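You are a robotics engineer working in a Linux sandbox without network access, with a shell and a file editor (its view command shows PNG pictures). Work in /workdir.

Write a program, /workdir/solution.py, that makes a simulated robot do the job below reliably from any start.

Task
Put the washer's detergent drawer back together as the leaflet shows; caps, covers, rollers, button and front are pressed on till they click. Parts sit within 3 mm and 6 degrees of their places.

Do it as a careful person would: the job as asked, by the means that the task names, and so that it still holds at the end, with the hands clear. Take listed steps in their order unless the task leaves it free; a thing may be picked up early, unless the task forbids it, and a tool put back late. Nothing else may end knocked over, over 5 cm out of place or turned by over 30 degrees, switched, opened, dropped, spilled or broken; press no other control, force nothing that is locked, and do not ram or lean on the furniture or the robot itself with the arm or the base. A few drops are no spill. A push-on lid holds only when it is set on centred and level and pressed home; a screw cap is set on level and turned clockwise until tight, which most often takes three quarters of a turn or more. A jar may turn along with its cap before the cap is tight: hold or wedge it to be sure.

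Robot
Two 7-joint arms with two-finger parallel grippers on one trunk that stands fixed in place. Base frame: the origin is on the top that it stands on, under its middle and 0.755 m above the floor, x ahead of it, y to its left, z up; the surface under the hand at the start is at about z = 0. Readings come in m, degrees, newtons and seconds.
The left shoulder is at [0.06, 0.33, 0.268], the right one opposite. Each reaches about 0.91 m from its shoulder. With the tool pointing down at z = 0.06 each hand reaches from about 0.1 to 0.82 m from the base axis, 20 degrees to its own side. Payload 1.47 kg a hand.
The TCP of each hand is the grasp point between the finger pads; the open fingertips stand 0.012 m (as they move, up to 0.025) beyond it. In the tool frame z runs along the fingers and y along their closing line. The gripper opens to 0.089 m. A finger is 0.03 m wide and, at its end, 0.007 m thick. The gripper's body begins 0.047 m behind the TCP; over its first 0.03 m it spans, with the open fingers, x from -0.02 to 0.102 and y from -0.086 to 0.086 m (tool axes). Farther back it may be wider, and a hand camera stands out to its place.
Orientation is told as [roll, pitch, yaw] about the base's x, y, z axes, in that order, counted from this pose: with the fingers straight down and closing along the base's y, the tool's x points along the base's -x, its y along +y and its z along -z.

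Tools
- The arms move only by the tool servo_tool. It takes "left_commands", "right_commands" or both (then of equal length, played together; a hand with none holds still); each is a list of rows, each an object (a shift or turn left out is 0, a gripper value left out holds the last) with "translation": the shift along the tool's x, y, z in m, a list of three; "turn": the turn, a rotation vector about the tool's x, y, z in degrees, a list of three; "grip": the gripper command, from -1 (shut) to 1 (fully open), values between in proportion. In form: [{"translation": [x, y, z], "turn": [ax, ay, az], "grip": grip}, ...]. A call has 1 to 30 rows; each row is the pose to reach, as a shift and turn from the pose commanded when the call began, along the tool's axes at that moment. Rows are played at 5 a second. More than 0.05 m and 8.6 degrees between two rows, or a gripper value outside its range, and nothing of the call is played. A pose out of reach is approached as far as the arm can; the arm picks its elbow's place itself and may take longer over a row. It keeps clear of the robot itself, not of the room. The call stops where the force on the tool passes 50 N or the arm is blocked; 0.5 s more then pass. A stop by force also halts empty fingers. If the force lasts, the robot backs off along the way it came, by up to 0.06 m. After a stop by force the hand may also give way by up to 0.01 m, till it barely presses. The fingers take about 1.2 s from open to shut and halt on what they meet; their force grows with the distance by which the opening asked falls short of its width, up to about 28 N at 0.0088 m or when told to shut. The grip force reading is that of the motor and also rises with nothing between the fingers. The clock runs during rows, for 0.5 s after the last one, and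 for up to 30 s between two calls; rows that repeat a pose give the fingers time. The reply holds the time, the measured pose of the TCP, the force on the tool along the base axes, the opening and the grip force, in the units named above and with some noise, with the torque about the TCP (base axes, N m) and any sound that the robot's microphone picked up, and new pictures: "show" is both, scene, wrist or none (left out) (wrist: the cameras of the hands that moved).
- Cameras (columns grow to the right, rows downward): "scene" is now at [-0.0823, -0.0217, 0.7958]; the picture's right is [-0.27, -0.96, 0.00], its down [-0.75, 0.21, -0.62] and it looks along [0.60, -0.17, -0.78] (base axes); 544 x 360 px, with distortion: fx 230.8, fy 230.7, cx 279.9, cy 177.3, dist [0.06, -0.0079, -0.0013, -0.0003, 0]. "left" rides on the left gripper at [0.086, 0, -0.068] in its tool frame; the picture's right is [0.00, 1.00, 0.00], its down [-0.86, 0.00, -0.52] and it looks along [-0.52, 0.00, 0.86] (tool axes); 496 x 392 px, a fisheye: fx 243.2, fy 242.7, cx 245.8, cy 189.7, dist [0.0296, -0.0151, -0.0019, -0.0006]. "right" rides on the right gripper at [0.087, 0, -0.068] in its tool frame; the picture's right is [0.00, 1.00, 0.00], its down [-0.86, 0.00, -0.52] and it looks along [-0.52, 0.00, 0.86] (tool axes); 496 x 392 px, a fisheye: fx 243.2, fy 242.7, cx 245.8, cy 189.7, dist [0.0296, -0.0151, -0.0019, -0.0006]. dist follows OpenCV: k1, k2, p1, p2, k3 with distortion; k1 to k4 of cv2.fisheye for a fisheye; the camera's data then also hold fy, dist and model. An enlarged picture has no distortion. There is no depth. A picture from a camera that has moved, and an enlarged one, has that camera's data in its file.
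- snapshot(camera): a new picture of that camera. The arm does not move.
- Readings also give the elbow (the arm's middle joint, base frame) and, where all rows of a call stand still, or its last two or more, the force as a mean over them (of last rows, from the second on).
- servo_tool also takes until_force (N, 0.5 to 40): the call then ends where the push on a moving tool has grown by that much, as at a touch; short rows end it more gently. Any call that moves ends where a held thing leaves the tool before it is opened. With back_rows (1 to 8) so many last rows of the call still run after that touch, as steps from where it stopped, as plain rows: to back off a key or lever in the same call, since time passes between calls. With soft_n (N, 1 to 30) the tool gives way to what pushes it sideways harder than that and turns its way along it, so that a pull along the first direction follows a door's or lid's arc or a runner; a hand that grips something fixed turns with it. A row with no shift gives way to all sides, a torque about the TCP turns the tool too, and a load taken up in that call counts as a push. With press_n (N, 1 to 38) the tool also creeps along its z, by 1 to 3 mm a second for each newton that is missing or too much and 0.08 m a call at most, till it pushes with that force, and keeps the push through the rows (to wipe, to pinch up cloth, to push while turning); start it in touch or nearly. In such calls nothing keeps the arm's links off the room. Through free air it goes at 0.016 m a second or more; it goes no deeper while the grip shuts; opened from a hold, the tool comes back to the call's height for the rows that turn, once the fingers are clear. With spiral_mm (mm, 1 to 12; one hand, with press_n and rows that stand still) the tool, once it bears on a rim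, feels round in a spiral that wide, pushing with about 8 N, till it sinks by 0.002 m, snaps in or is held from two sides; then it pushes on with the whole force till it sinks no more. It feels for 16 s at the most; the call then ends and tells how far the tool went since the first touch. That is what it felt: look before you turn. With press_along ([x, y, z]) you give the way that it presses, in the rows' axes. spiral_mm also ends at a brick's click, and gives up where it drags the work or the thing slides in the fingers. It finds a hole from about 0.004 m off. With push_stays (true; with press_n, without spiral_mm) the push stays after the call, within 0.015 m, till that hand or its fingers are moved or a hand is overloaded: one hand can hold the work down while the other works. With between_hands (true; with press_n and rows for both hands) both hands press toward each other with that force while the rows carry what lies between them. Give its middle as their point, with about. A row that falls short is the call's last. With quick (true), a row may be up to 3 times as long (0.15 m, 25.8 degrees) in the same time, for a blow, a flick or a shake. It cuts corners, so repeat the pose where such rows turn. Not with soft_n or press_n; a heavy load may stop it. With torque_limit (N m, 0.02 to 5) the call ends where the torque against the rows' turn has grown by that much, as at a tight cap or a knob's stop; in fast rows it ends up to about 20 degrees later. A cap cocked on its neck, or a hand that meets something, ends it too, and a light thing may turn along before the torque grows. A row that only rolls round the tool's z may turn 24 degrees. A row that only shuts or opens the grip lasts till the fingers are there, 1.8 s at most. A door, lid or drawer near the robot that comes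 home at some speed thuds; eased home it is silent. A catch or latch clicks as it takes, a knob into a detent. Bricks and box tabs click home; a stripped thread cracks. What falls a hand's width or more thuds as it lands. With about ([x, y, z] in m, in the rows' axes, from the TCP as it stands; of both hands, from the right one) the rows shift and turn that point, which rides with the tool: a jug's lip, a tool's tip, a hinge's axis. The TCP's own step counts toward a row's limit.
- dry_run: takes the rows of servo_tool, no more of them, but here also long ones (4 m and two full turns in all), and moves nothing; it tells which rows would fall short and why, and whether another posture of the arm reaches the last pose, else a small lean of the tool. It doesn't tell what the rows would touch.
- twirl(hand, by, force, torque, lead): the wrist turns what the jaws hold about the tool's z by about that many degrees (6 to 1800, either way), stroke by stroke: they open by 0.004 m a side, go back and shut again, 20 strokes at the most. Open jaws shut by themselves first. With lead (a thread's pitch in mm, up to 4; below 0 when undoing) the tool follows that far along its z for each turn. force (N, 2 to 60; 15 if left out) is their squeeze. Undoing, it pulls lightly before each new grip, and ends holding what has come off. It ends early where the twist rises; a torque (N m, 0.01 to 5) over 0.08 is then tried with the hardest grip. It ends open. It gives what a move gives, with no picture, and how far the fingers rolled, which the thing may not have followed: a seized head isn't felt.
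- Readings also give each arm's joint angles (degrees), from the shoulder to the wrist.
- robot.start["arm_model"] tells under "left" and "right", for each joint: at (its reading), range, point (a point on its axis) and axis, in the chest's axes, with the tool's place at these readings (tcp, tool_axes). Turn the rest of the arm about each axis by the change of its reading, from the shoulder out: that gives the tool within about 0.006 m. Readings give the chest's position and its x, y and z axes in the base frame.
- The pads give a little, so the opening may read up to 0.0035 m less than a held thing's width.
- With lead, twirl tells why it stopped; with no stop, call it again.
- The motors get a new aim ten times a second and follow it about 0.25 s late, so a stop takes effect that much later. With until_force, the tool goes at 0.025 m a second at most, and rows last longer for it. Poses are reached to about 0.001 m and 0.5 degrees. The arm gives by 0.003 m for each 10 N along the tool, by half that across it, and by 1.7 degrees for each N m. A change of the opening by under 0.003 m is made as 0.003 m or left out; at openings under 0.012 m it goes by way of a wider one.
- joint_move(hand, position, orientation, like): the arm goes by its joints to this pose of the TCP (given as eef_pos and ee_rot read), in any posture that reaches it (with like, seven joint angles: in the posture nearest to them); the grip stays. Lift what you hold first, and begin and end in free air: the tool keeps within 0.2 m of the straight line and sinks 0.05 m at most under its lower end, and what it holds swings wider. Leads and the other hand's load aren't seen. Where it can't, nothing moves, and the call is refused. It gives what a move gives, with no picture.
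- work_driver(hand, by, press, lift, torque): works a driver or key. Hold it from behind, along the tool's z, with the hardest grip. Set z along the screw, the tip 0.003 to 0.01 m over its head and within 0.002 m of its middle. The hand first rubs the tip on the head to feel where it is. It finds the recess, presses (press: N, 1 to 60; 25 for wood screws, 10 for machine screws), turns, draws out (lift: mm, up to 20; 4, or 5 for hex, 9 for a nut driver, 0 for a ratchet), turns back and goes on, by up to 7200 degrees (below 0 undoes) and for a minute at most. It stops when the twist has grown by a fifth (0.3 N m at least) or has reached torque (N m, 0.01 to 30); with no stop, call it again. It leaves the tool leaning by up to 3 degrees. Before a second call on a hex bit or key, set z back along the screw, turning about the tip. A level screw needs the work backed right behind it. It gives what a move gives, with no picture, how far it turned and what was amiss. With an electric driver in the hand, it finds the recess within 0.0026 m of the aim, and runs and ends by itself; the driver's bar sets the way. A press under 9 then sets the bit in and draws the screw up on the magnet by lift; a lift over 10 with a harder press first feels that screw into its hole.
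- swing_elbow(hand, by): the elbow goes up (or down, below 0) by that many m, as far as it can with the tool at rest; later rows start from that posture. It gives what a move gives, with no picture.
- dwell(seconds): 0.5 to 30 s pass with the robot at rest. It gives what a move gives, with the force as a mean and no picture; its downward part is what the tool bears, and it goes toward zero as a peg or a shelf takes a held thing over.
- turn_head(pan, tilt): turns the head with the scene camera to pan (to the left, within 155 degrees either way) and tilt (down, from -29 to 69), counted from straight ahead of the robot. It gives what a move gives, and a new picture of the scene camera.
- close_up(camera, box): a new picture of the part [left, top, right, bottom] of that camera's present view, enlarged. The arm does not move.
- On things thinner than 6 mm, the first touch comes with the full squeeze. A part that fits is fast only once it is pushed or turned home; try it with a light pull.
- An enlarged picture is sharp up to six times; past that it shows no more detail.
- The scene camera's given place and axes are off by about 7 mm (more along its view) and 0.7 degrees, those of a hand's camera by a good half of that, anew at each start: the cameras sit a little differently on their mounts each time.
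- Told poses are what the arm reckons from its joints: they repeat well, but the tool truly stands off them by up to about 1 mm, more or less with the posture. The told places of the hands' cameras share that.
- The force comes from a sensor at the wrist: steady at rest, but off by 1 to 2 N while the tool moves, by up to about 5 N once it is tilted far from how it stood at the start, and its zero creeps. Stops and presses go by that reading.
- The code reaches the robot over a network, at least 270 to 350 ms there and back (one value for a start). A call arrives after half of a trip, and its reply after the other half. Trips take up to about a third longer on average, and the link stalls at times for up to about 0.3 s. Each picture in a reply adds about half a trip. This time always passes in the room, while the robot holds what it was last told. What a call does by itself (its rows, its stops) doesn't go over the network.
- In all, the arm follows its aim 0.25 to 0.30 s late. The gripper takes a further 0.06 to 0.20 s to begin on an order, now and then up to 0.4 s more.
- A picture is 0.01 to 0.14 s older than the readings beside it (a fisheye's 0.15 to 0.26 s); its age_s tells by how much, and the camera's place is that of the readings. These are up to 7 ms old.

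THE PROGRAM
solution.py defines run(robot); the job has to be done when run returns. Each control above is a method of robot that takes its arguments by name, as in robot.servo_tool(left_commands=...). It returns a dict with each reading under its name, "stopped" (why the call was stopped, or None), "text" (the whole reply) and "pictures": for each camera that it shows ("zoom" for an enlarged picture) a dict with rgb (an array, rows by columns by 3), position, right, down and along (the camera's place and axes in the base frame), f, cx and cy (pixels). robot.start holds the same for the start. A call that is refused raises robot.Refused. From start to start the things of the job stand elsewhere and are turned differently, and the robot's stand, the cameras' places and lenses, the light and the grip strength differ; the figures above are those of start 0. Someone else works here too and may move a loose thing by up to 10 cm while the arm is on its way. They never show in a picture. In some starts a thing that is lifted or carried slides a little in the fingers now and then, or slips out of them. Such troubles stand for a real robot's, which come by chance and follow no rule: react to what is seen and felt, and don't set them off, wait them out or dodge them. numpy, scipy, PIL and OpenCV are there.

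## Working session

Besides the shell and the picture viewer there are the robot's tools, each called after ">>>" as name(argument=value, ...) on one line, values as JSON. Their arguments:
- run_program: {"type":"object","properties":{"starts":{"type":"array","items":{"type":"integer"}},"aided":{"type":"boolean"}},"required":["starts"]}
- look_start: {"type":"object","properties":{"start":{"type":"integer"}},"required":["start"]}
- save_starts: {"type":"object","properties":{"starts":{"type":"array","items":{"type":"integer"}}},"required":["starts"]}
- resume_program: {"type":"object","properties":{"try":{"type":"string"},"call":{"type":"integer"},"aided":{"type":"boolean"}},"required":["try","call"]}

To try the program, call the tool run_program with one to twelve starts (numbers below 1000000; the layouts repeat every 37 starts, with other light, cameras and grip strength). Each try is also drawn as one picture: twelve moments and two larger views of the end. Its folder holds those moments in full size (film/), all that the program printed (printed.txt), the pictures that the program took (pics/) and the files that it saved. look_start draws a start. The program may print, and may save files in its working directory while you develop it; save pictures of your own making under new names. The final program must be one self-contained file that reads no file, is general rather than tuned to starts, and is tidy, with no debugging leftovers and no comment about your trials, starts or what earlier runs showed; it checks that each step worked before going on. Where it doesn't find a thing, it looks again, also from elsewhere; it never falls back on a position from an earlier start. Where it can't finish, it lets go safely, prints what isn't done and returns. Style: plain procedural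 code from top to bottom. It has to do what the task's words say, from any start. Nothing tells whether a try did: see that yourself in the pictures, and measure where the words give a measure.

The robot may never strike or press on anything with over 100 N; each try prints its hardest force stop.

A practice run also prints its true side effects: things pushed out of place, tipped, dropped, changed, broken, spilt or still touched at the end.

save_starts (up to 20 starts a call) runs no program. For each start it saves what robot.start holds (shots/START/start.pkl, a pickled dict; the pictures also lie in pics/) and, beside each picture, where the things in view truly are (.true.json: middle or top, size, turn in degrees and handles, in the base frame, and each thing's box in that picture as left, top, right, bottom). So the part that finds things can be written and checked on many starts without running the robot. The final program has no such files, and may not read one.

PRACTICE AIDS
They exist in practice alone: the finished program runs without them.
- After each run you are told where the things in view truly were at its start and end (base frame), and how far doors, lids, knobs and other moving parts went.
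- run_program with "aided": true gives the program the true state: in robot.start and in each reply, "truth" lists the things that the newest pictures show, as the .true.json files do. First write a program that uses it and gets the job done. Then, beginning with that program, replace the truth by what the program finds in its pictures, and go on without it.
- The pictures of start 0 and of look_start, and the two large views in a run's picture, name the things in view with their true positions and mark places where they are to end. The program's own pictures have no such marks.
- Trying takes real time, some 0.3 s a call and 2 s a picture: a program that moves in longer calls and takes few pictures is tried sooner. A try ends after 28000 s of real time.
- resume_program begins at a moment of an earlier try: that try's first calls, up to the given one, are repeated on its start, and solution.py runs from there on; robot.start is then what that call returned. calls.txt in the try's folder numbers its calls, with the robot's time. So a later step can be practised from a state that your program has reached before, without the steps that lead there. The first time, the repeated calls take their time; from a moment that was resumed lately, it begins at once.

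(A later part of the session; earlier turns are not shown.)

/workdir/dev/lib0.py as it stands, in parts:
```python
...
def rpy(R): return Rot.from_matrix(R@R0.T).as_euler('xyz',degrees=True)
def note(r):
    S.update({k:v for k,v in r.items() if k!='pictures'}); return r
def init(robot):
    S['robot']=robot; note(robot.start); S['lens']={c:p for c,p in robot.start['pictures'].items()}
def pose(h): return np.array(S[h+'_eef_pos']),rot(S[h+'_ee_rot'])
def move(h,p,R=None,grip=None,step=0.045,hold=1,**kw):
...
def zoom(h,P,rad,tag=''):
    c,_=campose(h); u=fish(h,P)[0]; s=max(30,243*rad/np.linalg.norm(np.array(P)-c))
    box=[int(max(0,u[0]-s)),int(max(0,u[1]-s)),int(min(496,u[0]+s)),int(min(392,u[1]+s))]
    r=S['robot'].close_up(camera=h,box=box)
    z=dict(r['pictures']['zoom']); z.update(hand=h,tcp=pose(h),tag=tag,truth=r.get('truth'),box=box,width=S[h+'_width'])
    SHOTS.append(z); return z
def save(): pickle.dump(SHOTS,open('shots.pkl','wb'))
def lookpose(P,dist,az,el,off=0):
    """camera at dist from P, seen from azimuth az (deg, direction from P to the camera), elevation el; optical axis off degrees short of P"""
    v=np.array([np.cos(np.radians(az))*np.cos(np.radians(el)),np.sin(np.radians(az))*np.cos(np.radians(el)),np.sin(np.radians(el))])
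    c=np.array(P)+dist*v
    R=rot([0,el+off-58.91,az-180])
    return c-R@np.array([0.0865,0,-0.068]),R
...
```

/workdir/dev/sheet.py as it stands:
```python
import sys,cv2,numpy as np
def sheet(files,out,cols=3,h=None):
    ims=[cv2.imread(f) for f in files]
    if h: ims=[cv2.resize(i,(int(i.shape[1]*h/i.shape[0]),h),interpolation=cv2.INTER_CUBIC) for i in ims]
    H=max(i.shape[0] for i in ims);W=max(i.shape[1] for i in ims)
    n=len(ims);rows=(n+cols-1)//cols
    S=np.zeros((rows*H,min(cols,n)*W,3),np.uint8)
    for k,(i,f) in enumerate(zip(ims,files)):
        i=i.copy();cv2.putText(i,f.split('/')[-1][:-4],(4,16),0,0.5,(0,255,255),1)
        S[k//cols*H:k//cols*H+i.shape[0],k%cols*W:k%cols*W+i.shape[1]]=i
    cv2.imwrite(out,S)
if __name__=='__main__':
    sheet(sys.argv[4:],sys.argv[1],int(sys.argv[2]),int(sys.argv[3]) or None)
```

>>> run_program(starts=[5], aided=true)

```text
start 5: the program ran to its end; ended at 55 s after 61 calls; force stops 0; side effects: none; picture: runs/004_start5/film.png
truly, at the start (base frame, m): detergent drawer middle [0.535, -0.137, 0.024], turned 85.0 degrees; liquid gate middle [0.513, -0.534, 0.035], turned 90.0 degrees; powder baffle middle [0.514, -0.454, 0.035], turned 90.0 degrees; prewash divider middle [0.514, -0.379, 0.035], turned 90.0 degrees; bleach cup middle [0.475, 0.06, 0.031], turned 90.0 degrees; softener cup middle [0.475, 0.133, 0.031], turned 90.0 degrees; yellow siphon cap middle [0.493, 0.207, 0.036], turned 90.0 degrees; yellow cup cover middle [0.578, 0.064, 0.018], turned 90.0 degrees; guide roller middle [0.579, -0.461, 0.012], turned 90.0 degrees; blue siphon cap middle [0.437, 0.207, 0.036], turned 90.0 degrees; blue cup cover middle [0.578, 0.137, 0.018], turned 90.0 degrees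; guide roller middle [0.579, -0.397, 0.012], turned 90.0 degrees; release button middle [0.57, 0.215, 0.019], turned 90.0 degrees; drawer front panel middle [0.446, -0.459, 0.04], turned 90.0 degrees; detergent drawer leaflet middle [0.26, -0.15, 0.133], turned 90.0 degrees; green drying tray middle [0.51, 0.145, 0.006], turned 90.0 degrees
truly, at the end (base frame, m): detergent drawer middle [0.535, -0.137, 0.024], turned 85.0 degrees; liquid gate middle [0.513, -0.534, 0.035], turned 90.0 degrees; powder baffle middle [0.514, -0.454, 0.035], turned 90.0 degrees; prewash divider middle [0.514, -0.379, 0.035], turned 90.0 degrees; bleach cup middle [0.475, 0.06, 0.031], turned 90.0 degrees; softener cup middle [0.475, 0.133, 0.031], turned 90.0 degrees; yellow siphon cap middle [0.493, 0.207, 0.036], turned 90.0 degrees; yellow cup cover middle [0.578, 0.064, 0.018], turned 90.0 degrees; guide roller middle [0.579, -0.461, 0.012], turned 90.0 degrees; blue siphon cap middle [0.437, 0.207, 0.036], turned 90.0 degrees; blue cup cover middle [0.578, 0.137, 0.018], turned 90.0 degrees; guide roller middle [0.579, -0.397, 0.012], turned 90.0 degrees; release button middle [0.57, 0.215, 0.019], turned 90.0 degrees; drawer front panel middle [0.446, -0.459, 0.04], turned 90.0 degrees; detergent drawer leaflet middle [0.26, -0.15, 0.133], turned 90.0 degrees; green drying tray middle [0.514, -0.459, 0.009], turned 90.0 degrees
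[{'name': 'detergent drawer', 'centre': [0.535, -0.137, 0.024], 'size': [0.156, 0.252, 0.047], 'yaw': 85.0, 'tilt': 0, 'foot_top_z': [0.0, 0.047]}, {'name': 'liquid gate', 'centre': [0.513, -0.534, 0.035], 'size': [0.054, 0.003, 0.06], 'yaw': 90.0, 'tilt': 0, 'foot_top_z': [0.005, 0.065]}]
[ 0.58403357 -0.137       0.23126676] [ 0.   19.09  0.  ] [0.5835, -0.1373, 0.2316] [0.0, 19.0, 0.1] [-15.4, 48.4, 60.4, 64.9, -29.2, 102.3, -142.5] None 5.7556986808776855
[ 0.535      -0.16539283  0.18683342] [ 6.36110936e-15  1.10900000e+01 -9.00000000e+01] [0.5354, -0.1655, 0.1866] [-0.2, 11.1, -89.9] [16.1, 6.8, -1.2, 116.9, 13.5, 54.4, -82.9] None 15.46275806427002
[ 0.535      -0.08244474  0.19995956] [ 6.36110936e-15 -1.39100000e+01 -9.00000000e+01] [0.5342, -0.0824, 0.199] [-0.2, -13.9, -90.0] [33.6, 19.6, -1.4, 95.8, -11.7, 72.6, -53.5] None 25.4299213886261
[ 0.50660717 -0.137       0.18683342] [   0.     11.09 -180.  ] [0.507, -0.137, 0.1866] [0.0, 11.0, -179.8] [16.8, -0.6, 8.1, 127.8, -6.7, 42.9, 29.2] None 35.69658398628235
[ 0.60468355 -0.137       0.19453518] [   0.    -18.91 -180.  ] [0.6046, -0.1365, 0.1939] [0.1, -18.9, -180.0] [23.0, 41.0, -9.9, 62.8, 11.1, 95.1, 13.7] None 46.76468801498413
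[ 0.535      -0.19729103  0.20815108] [ 1.27222187e-14 -1.39100000e+01  9.00000000e+01] [0.5349, -0.1974, 0.2081] [-0.1, -14.1, 90.2] [11.6, 3.7, -1.6, 117.3, 16.6, 57.5, 91.1] None 57.871851444244385
```

```bash
cd /workdir; P=runs/004_start5/pics; python3 dev/sheet.py dev/a.png 3 0 $P/00[1-9]_zoom.png; python3 dev/sheet.py dev/b.png 3 0 $P/015_zoom.png $P/016_zoom.png $P/019_zoom.png $P/022_zoom.png $P/029_zoom.png $P/034_zoom.png $P/036_zoom.png $P/038_zoom.png $P/041_zoom.png; ls $P | tail -3
```

```text
069_zoom.png
070_zoom.json
070_zoom.png[ WARN:0@0.009] global loadsave.cpp:275 findDecoder imread_('runs/004_start5/pics/015_zoom.png'): can't open/read file: check file path/integrity
[ WARN:0@0.010] global loadsave.cpp:275 findDecoder imread_('runs/004_start5/pics/016_zoom.png'): can't open/read file: check file path/integrity
[ WARN:0@0.047] global loadsave.cpp:275 findDecoder imread_('runs/004_start5/pics/036_zoom.png'): can't open/read file: check file path/integrity
[ WARN:0@0.047] global loadsave.cpp:275 findDecoder imread_('runs/004_start5/pics/038_zoom.png'): can't open/read file: check file path/integrity
Traceback (most recent call last):
  File "/workdir/dev/sheet.py", line 13, in <module>
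    sheet(sys.argv[4:],sys.argv[1],int(sys.argv[2]),int(sys.argv[3]) or None)
    ~~~~~^^^^^^^^^^^^^^^^^^^^^^^^^^^^^^^^^^^^^^^^^^^^^^^^^^^^^^^^^^^^^^^^^^^^
  File "/workdir/dev/sheet.py", line 5, in sheet
    H=max(i.shape[0] for i in ims);W=max(i.shape[1] for i in ims)
  File "/workdir/dev/sheet.py", line 5, in <genexpr>
    H=max(i.shape[0] for i in ims);W=max(i.shape[1] for i in ims)
          ^^^^^^^
AttributeError: 'NoneType' object has no attribute 'shape'
```

View /workdir/dev/a.png

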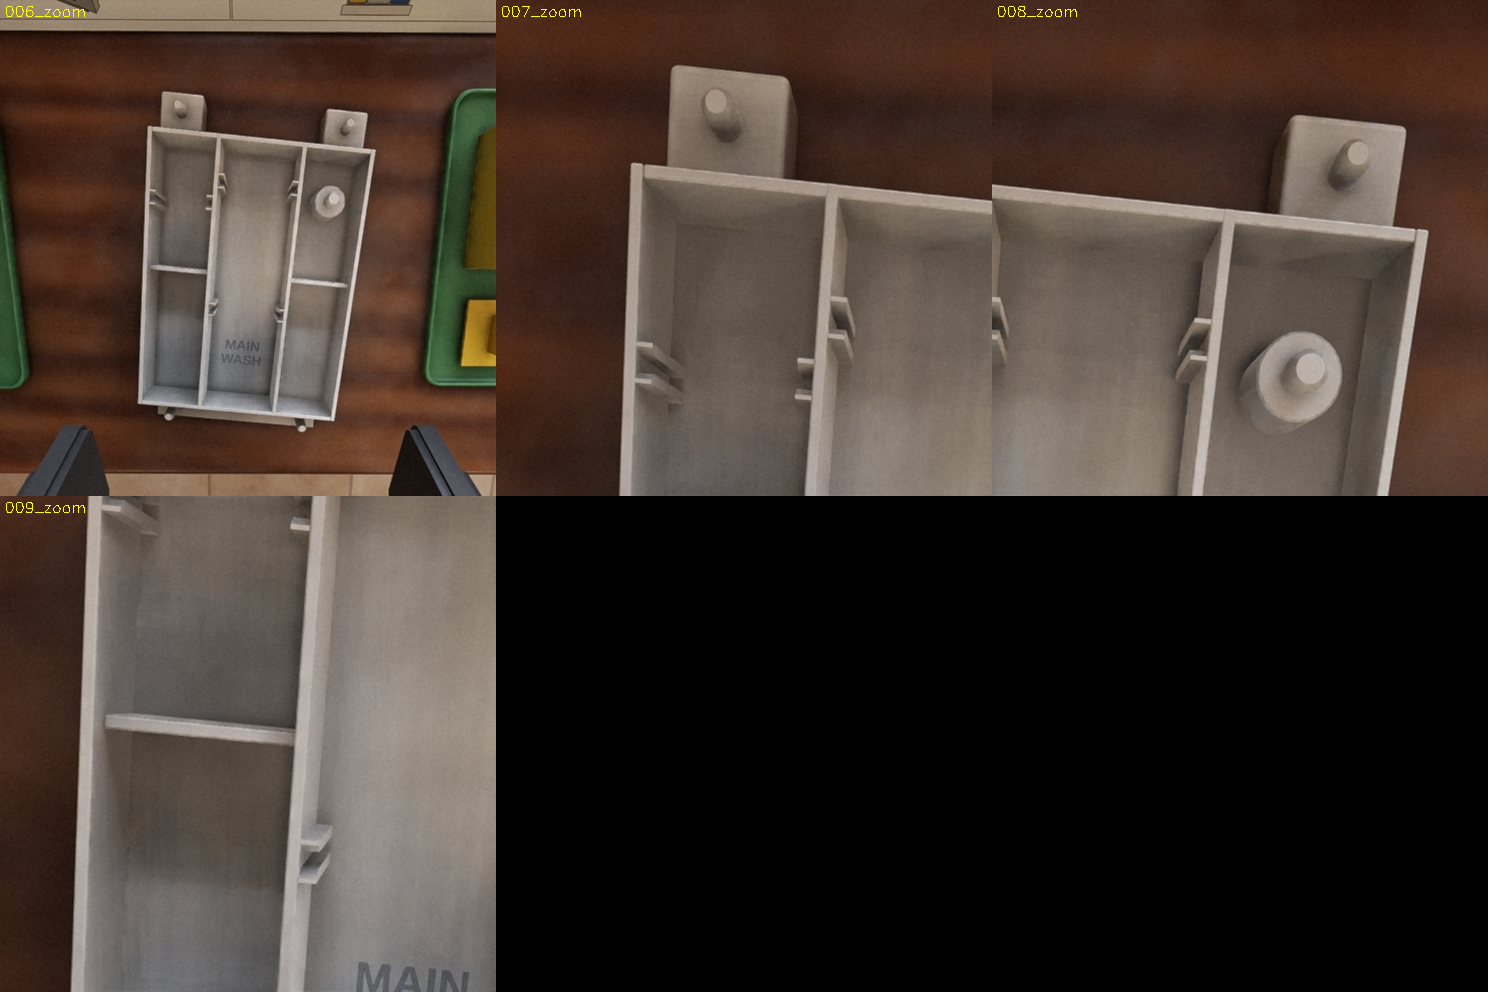

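View /workdir/dev/b.png

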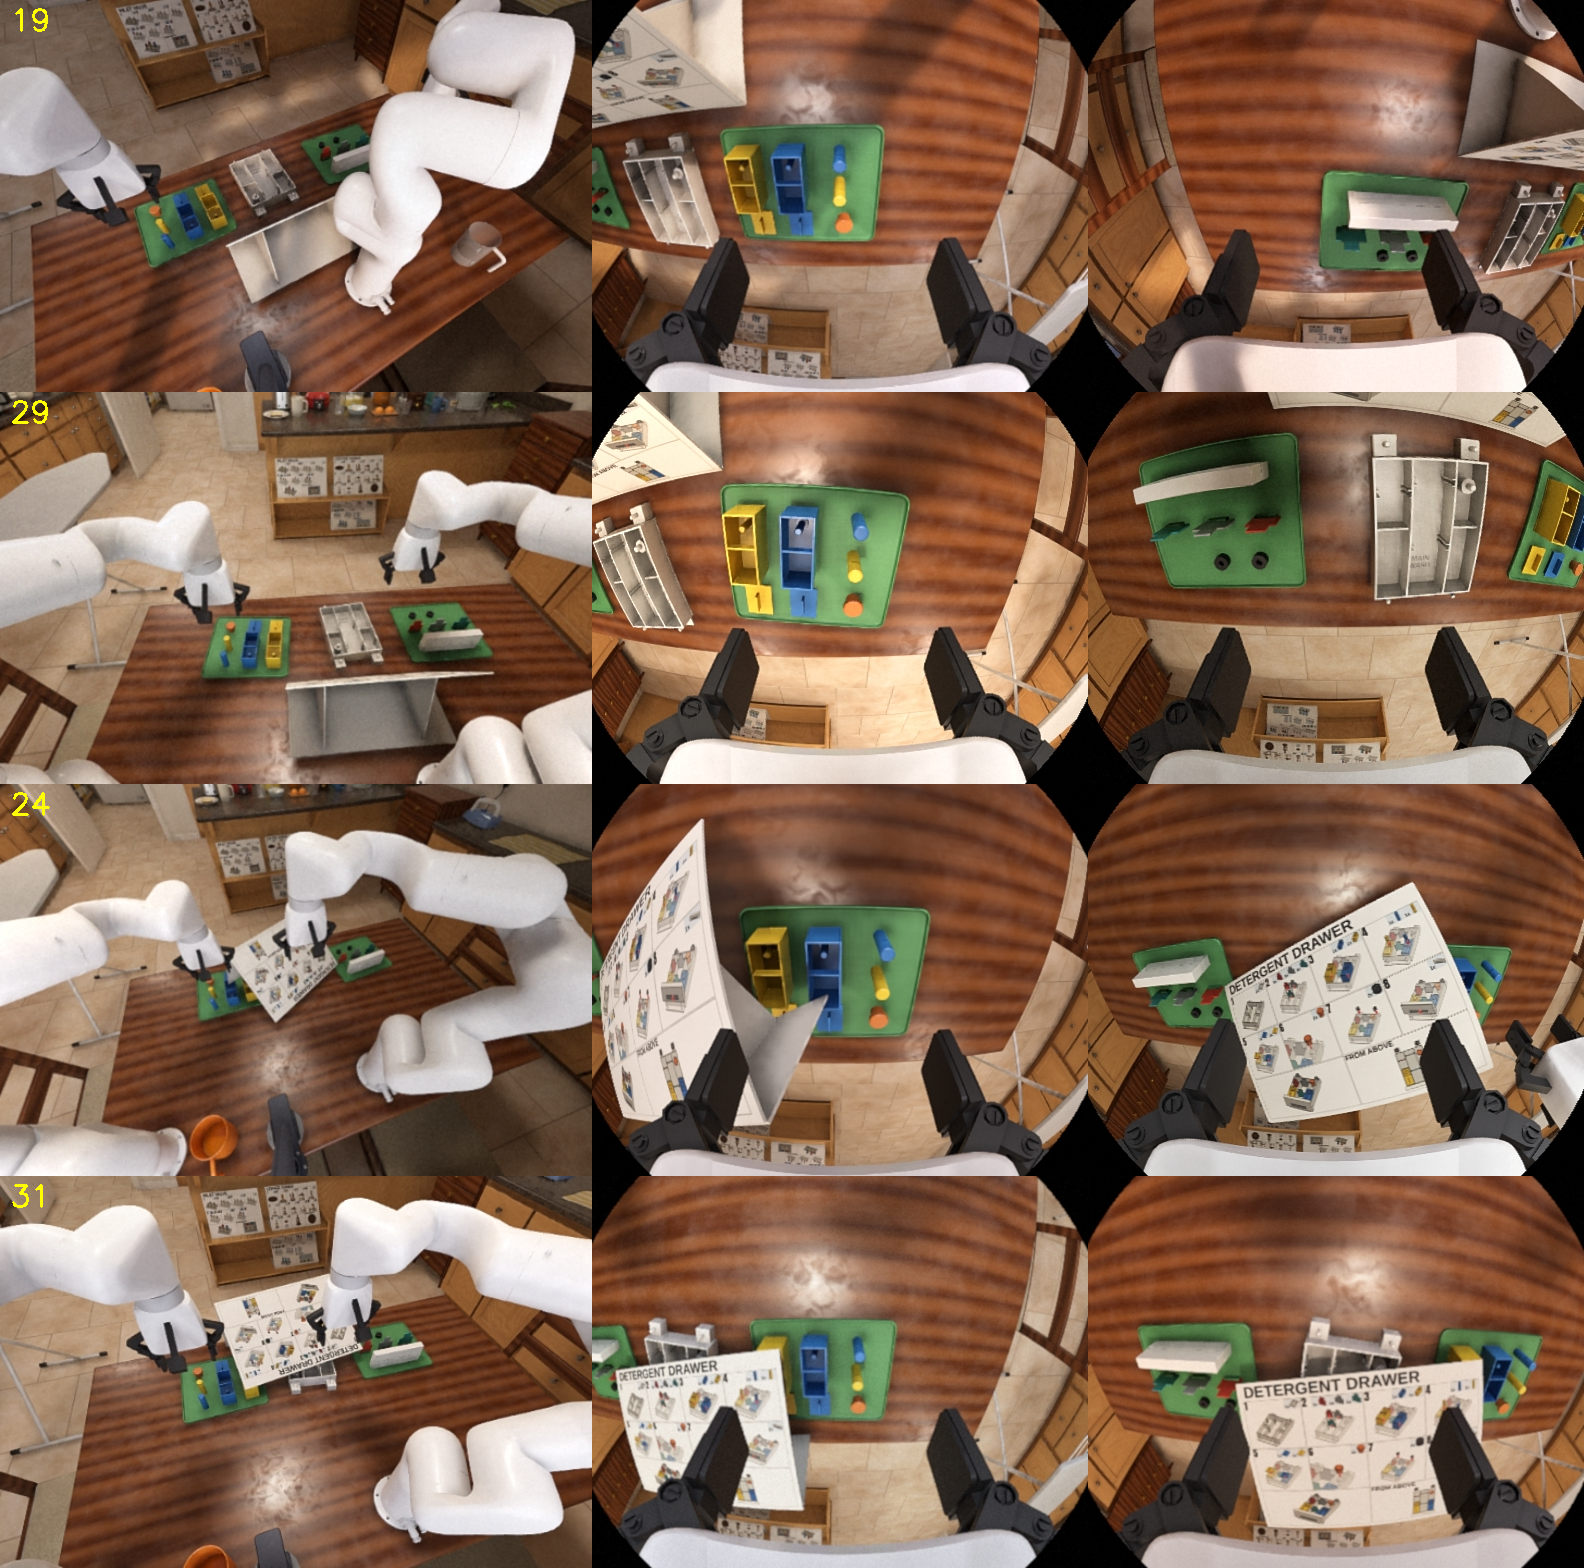

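```bash
cd /workdir; ls runs/004_start5/pics | grep png | tr '\n' ' '; cat > dev/ps.py <<'E'
import sys,pickle,cv2,numpy as np
def grid(ims,cols,labels=None):
    H=max(i.shape[0] for i in ims);W=max(i.shape[1] for i in ims)
    n=len(ims);rows=(n+cols-1)//cols
    S=np.zeros((rows*H,min(cols,n)*W,3),np.uint8)
    for k,i in enumerate(ims):
        i=np.ascontiguousarray(i).copy()
        if labels: cv2.putText(i,str(labels[k]),(4,16),0,0.5,(255,255,0),1)
        S[k//cols*H:k//cols*H+i.shape[0],k%cols*W:k%cols*W+i.shape[1]]=i
    return S
def write(f,im): cv2.imwrite(f,im[...,::-1])
if __name__=='__main__':
    Z=pickle.load(open(sys.argv[1],'rb'))
    idx=[int(i) for i in sys.argv[4:]] or range(len(Z))
    write(sys.argv[2],grid([Z[i]['rgb'] for i in idx],int(sys.argv[3]),[f"{i} {Z[i].get('tag','')}" for i in idx]))
E
python3 dev/ps.py runs/004_start5/shots.pkl dev/b.png 3 14 15 16 19 28 33 35 37 41
```

```text
000_left.png 000_right.png 000_scene.png 006_zoom.png 007_zoom.png 008_zoom.png 009_zoom.png 010_zoom.png 011_zoom.png 012_zoom.png 017_zoom.png 018_zoom.png 019_zoom.png 021_zoom.png 022_zoom.png 023_zoom.png 024_zoom.png 029_zoom.png 030_zoom.png 031_zoom.png 032_zoom.png 033_zoom.png 034_zoom.png 035_zoom.png 040_zoom.png 041_zoom.png 043_zoom.png 044_zoom.png 045_zoom.png 046_zoom.png 047_zoom.png 052_zoom.png 053_zoom.png 054_zoom.png 055_zoom.png 056_zoom.png 057_zoom.png 058_zoom.png 063_zoom.png 064_zoom.png 066_zoom.png 067_zoom.png 068_zoom.png 069_zoom.png 070_zoom.png 
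```

View /workdir/dev/b.png

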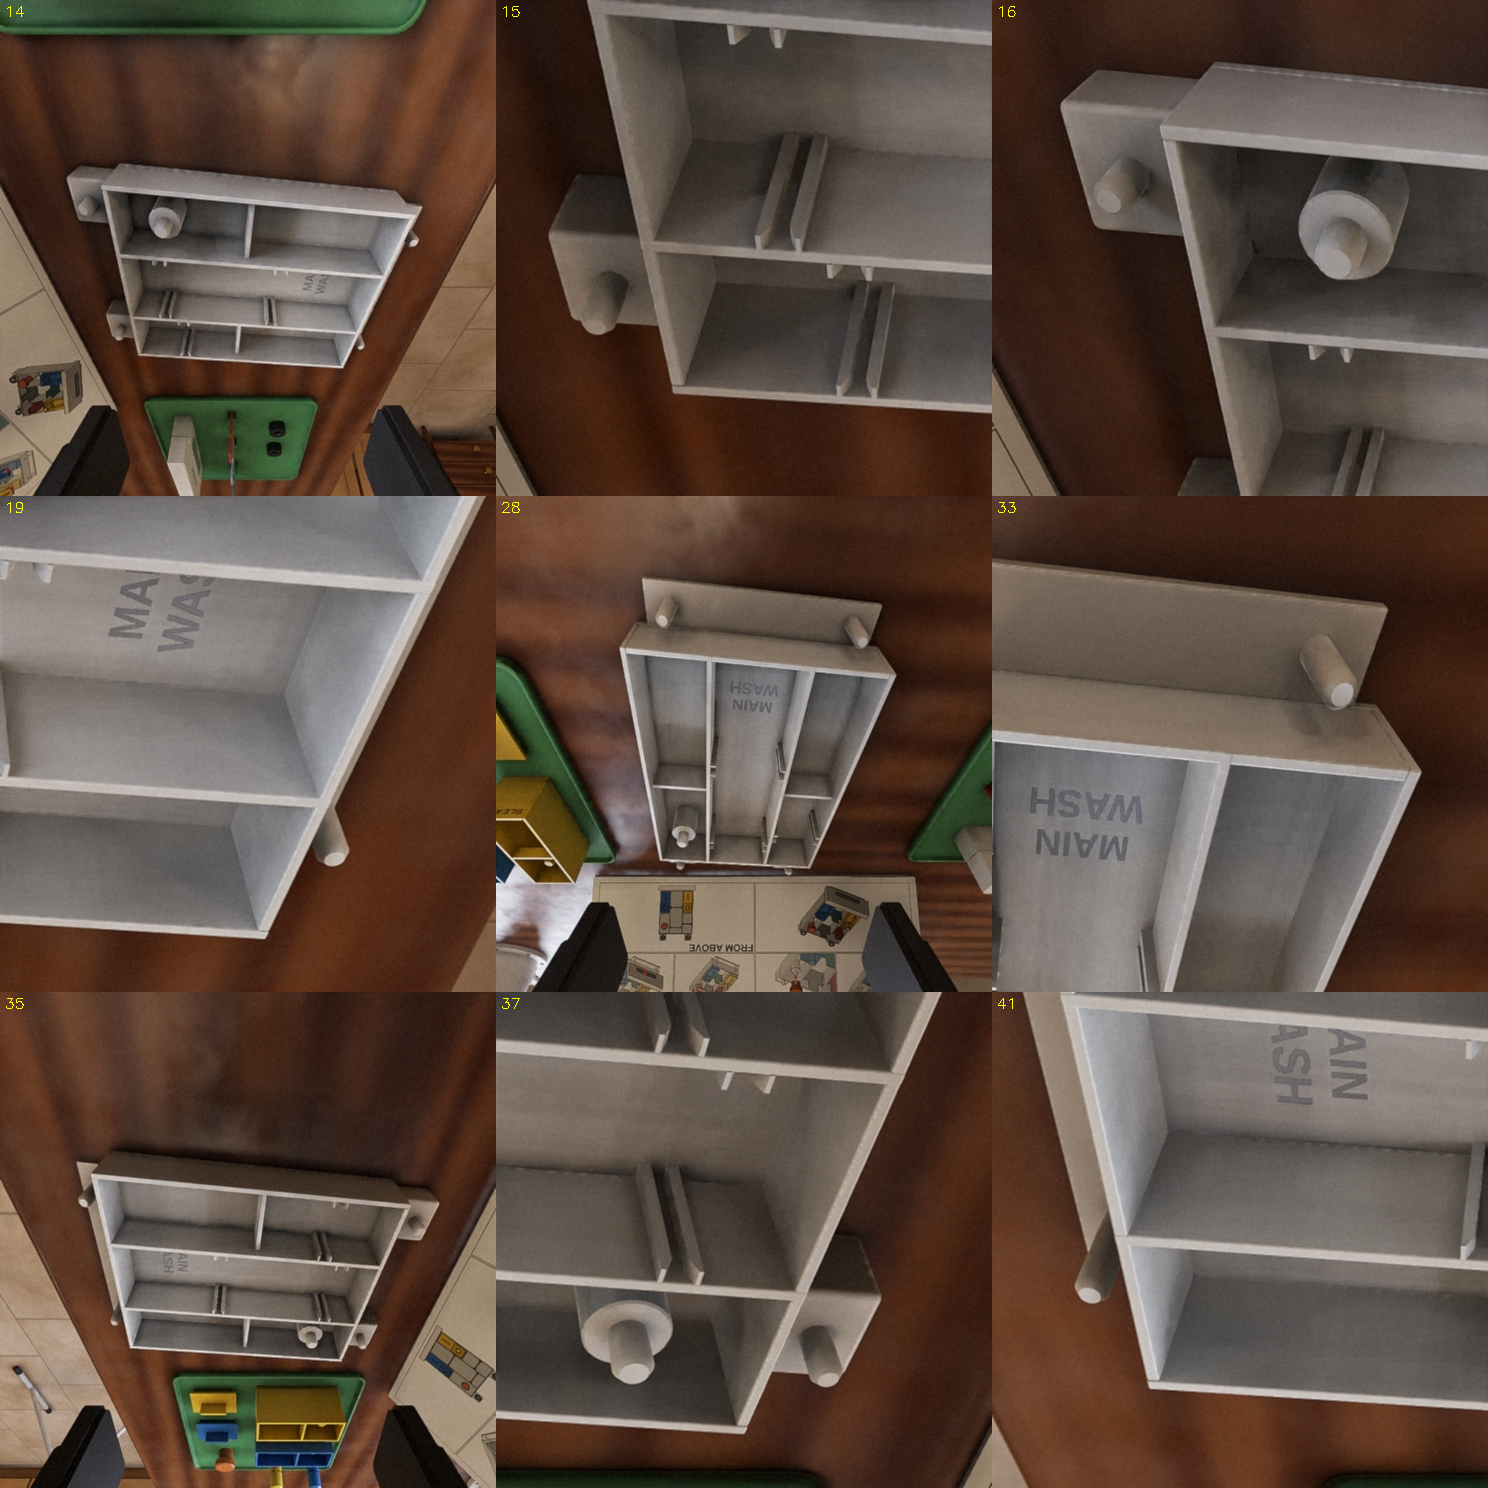

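```bash
cd /workdir; cat > solution.py <<'E'
import sys; sys.path.insert(0,'/workdir/dev')
from lib0 import *
def view(robot,h,C,dist,az,el):
    p,R=lookpose(C,dist,az,el,off=-10)
    p0,Ra=pose(h)
    move(h,[p0[0],p0[1],0.3])
    try:
        r=note(robot.joint_move(hand=h,position=[float(p[0]),float(p[1]),0.3],orientation=list(map(float,rpy(R)))))
    except robot.Refused as e:
        print('refused',az,el,e); return False
    r=move(h,p,R); print(h,az,el,p,r[h+'_eef_pos'],r[h+'_joint angles'],r['stopped'])
    return True
def run(robot):
    init(robot)
    h='right'
    parts=[('gate',[0.513,-0.534,0.035],0.042),('baffle',[0.514,-0.454,0.035],0.042),('div',[0.514,-0.379,0.035],0.042),('roll',[0.579,-0.461,0.012],0.025),('front',[0.446,-0.459,0.04],0.1),('frontA',[0.446,-0.40,0.04],0.055),('frontB',[0.446,-0.52,0.04],0.055)]
    C=[0.51,-0.46,0.03]
    for az,el in [(180,85),(180,50),(90,55),(0,45),(-50,55)]:
        if view(robot,h,C,0.25,az,el):
            for n,P,r in parts: zoom(h,P,r,n)
    h='left'
    parts=[('ycup',[0.475,0.06,0.031],0.06),('bcup',[0.475,0.133,0.031],0.06),('ycap',[0.493,0.207,0.036],0.04),('ycov',[0.578,0.064,0.018],0.042),('btn',[0.57,0.215,0.019],0.03)]
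    C=[0.51,0.14,0.03]
    for az,el in [(180,85),(170,50),(90,45),(0,45),(-90,55)]:
        if view(robot,h,C,0.25,az,el):
            for n,P,r in parts: zoom(h,P,r,n)
    D=np.array([0.535,-0.137,0.024])
    for az,el in [(180,85),(90,55),(0,60),(-90,70)]:
        if view(robot,h,D,0.28,az,el): zoom(h,D,0.14,'drawer')
    save()
E
```

```text
(no output)
```

>>> run_program(starts=[5])

```text
start 5: the program ran to its end; ended at 108 s after 100 calls; force stops 0; side effects: none; picture: runs/005_start5/film.png
truly, at the start (base frame, m): detergent drawer middle [0.535, -0.137, 0.024], turned 85.0 degrees; liquid gate middle [0.513, -0.534, 0.035], turned 90.0 degrees; powder baffle middle [0.514, -0.454, 0.035], turned 90.0 degrees; prewash divider middle [0.514, -0.379, 0.035], turned 90.0 degrees; bleach cup middle [0.475, 0.06, 0.031], turned 90.0 degrees; softener cup middle [0.475, 0.133, 0.031], turned 90.0 degrees; yellow siphon cap middle [0.493, 0.207, 0.036], turned 90.0 degrees; yellow cup cover middle [0.578, 0.064, 0.018], turned 90.0 degrees; guide roller middle [0.579, -0.461, 0.012], turned 90.0 degrees; blue siphon cap middle [0.437, 0.207, 0.036], turned 90.0 degrees; blue cup cover middle [0.578, 0.137, 0.018], turned 90.0 degrees; guide roller middle [0.579, -0.397, 0.012], turned 90.0 degrees; release button middle [0.57, 0.215, 0.019], turned 90.0 degrees; drawer front panel middle [0.446, -0.459, 0.04], turned 90.0 degrees; detergent drawer leaflet middle [0.26, -0.15, 0.133], turned 90.0 degrees; green drying tray middle [0.51, 0.145, 0.006], turned 90.0 degrees
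truly, at the end (base frame, m): detergent drawer middle [0.535, -0.137, 0.024], turned 85.0 degrees; liquid gate middle [0.513, -0.534, 0.035], turned 90.0 degrees; powder baffle middle [0.514, -0.454, 0.035], turned 90.0 degrees; prewash divider middle [0.514, -0.379, 0.035], turned 90.0 degrees; bleach cup middle [0.475, 0.06, 0.031], turned 90.0 degrees; softener cup middle [0.475, 0.133, 0.031], turned 90.0 degrees; yellow siphon cap middle [0.493, 0.207, 0.036], turned 90.0 degrees; yellow cup cover middle [0.578, 0.064, 0.018], turned 90.0 degrees; guide roller middle [0.579, -0.461, 0.012], turned 90.0 degrees; blue siphon cap middle [0.437, 0.207, 0.036], turned 90.0 degrees; blue cup cover middle [0.578, 0.137, 0.018], turned 90.0 degrees; guide roller middle [0.579, -0.397, 0.012], turned 90.0 degrees; release button middle [0.57, 0.215, 0.019], turned 90.0 degrees; drawer front panel middle [0.446, -0.459, 0.04], turned 90.0 degrees; green drying tray middle [0.514, -0.459, 0.009], turned 90.0 degrees; detergent drawer leaflet middle [0.26, -0.15, 0.133], turned 90.0 degrees
right 180 85 [ 0.55247665 -0.46        0.18973919] [0.552, -0.4596, 0.1899] [36.5, 40.7, -67.5, 91.3, 29.0, 87.5, 144.3] None
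right 180 50 [ 0.4531722  -0.46        0.18521429] [0.4526, -0.4588, 0.1847] [-45.8, -20.3, 25.7, 148.5, 27.3, 34.8, 139.2] None
right 90 55 [ 0.51       -0.41691627  0.18957652] [0.5088, -0.4173, 0.1894] [2.4, -0.8, -7.5, 125.6, -17.2, 55.1, -85.2] None
right 0 45 [ 0.58013937 -0.46        0.17967078] [0.5801, -0.4587, 0.1793] [7.4, 39.3, -29.2, 72.7, 10.5, 95.3, -21.0] None
right -50 55 [ 0.53769369 -0.49300406  0.18957652] [0.538, -0.4933, 0.189] [-6.7, 18.9, -17.4, 98.4, 11.8, 76.3, 22.1] None
left 180 85 [0.55247665 0.14       0.18973919] [0.5521, 0.1405, 0.1889] [-22.5, 38.2, 57.1, 86.7, -23.3, 86.1, -143.2] None
left 170 50 [0.45403554 0.14986804 0.18521429] [0.455, 0.1507, 0.186] [53.0, -16.3, -27.3, 145.4, -23.1, 32.7, -146.9] None
left 90 45 [0.51       0.21013937 0.17967078] [0.5111, 0.2099, 0.1799] [1.4, 1.5, 3.9, 126.1, 30.1, 54.0, 77.0] None
left 0 45 [0.58013937 0.14       0.17967078] [0.5803, 0.1407, 0.1791] [12.3, 40.3, 7.4, 66.7, 2.9, 96.1, 18.6] None
left -90 55 [0.51       0.09691627 0.18957652] [0.5105, 0.0971, 0.1899] [17.9, 15.2, 16.2, 104.0, -17.0, 70.2, -49.0] None
refused 180 85 it found no way there; nothing moved
left 90 55 [ 0.535      -0.07670897  0.20815108] [0.5354, -0.0767, 0.2077] [58.6, 27.4, -27.1, 89.1, 27.2, 60.8, 112.5] None
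refused 0 60 it found no way there; nothing moved
refused -90 70 it found no way there; nothing moved
```

```bash
cd /workdir; python3 dev/ps.py runs/005_start5/shots.pkl dev/a.png 4 0 3 4 5 7 9 10 11 14 17 18 28 ; python3 dev/ps.py runs/005_start5/shots.pkl dev/b.png 4 35 37 38 39 40 42 43 44 46 48 49 55 
```

```text
(no output)
```

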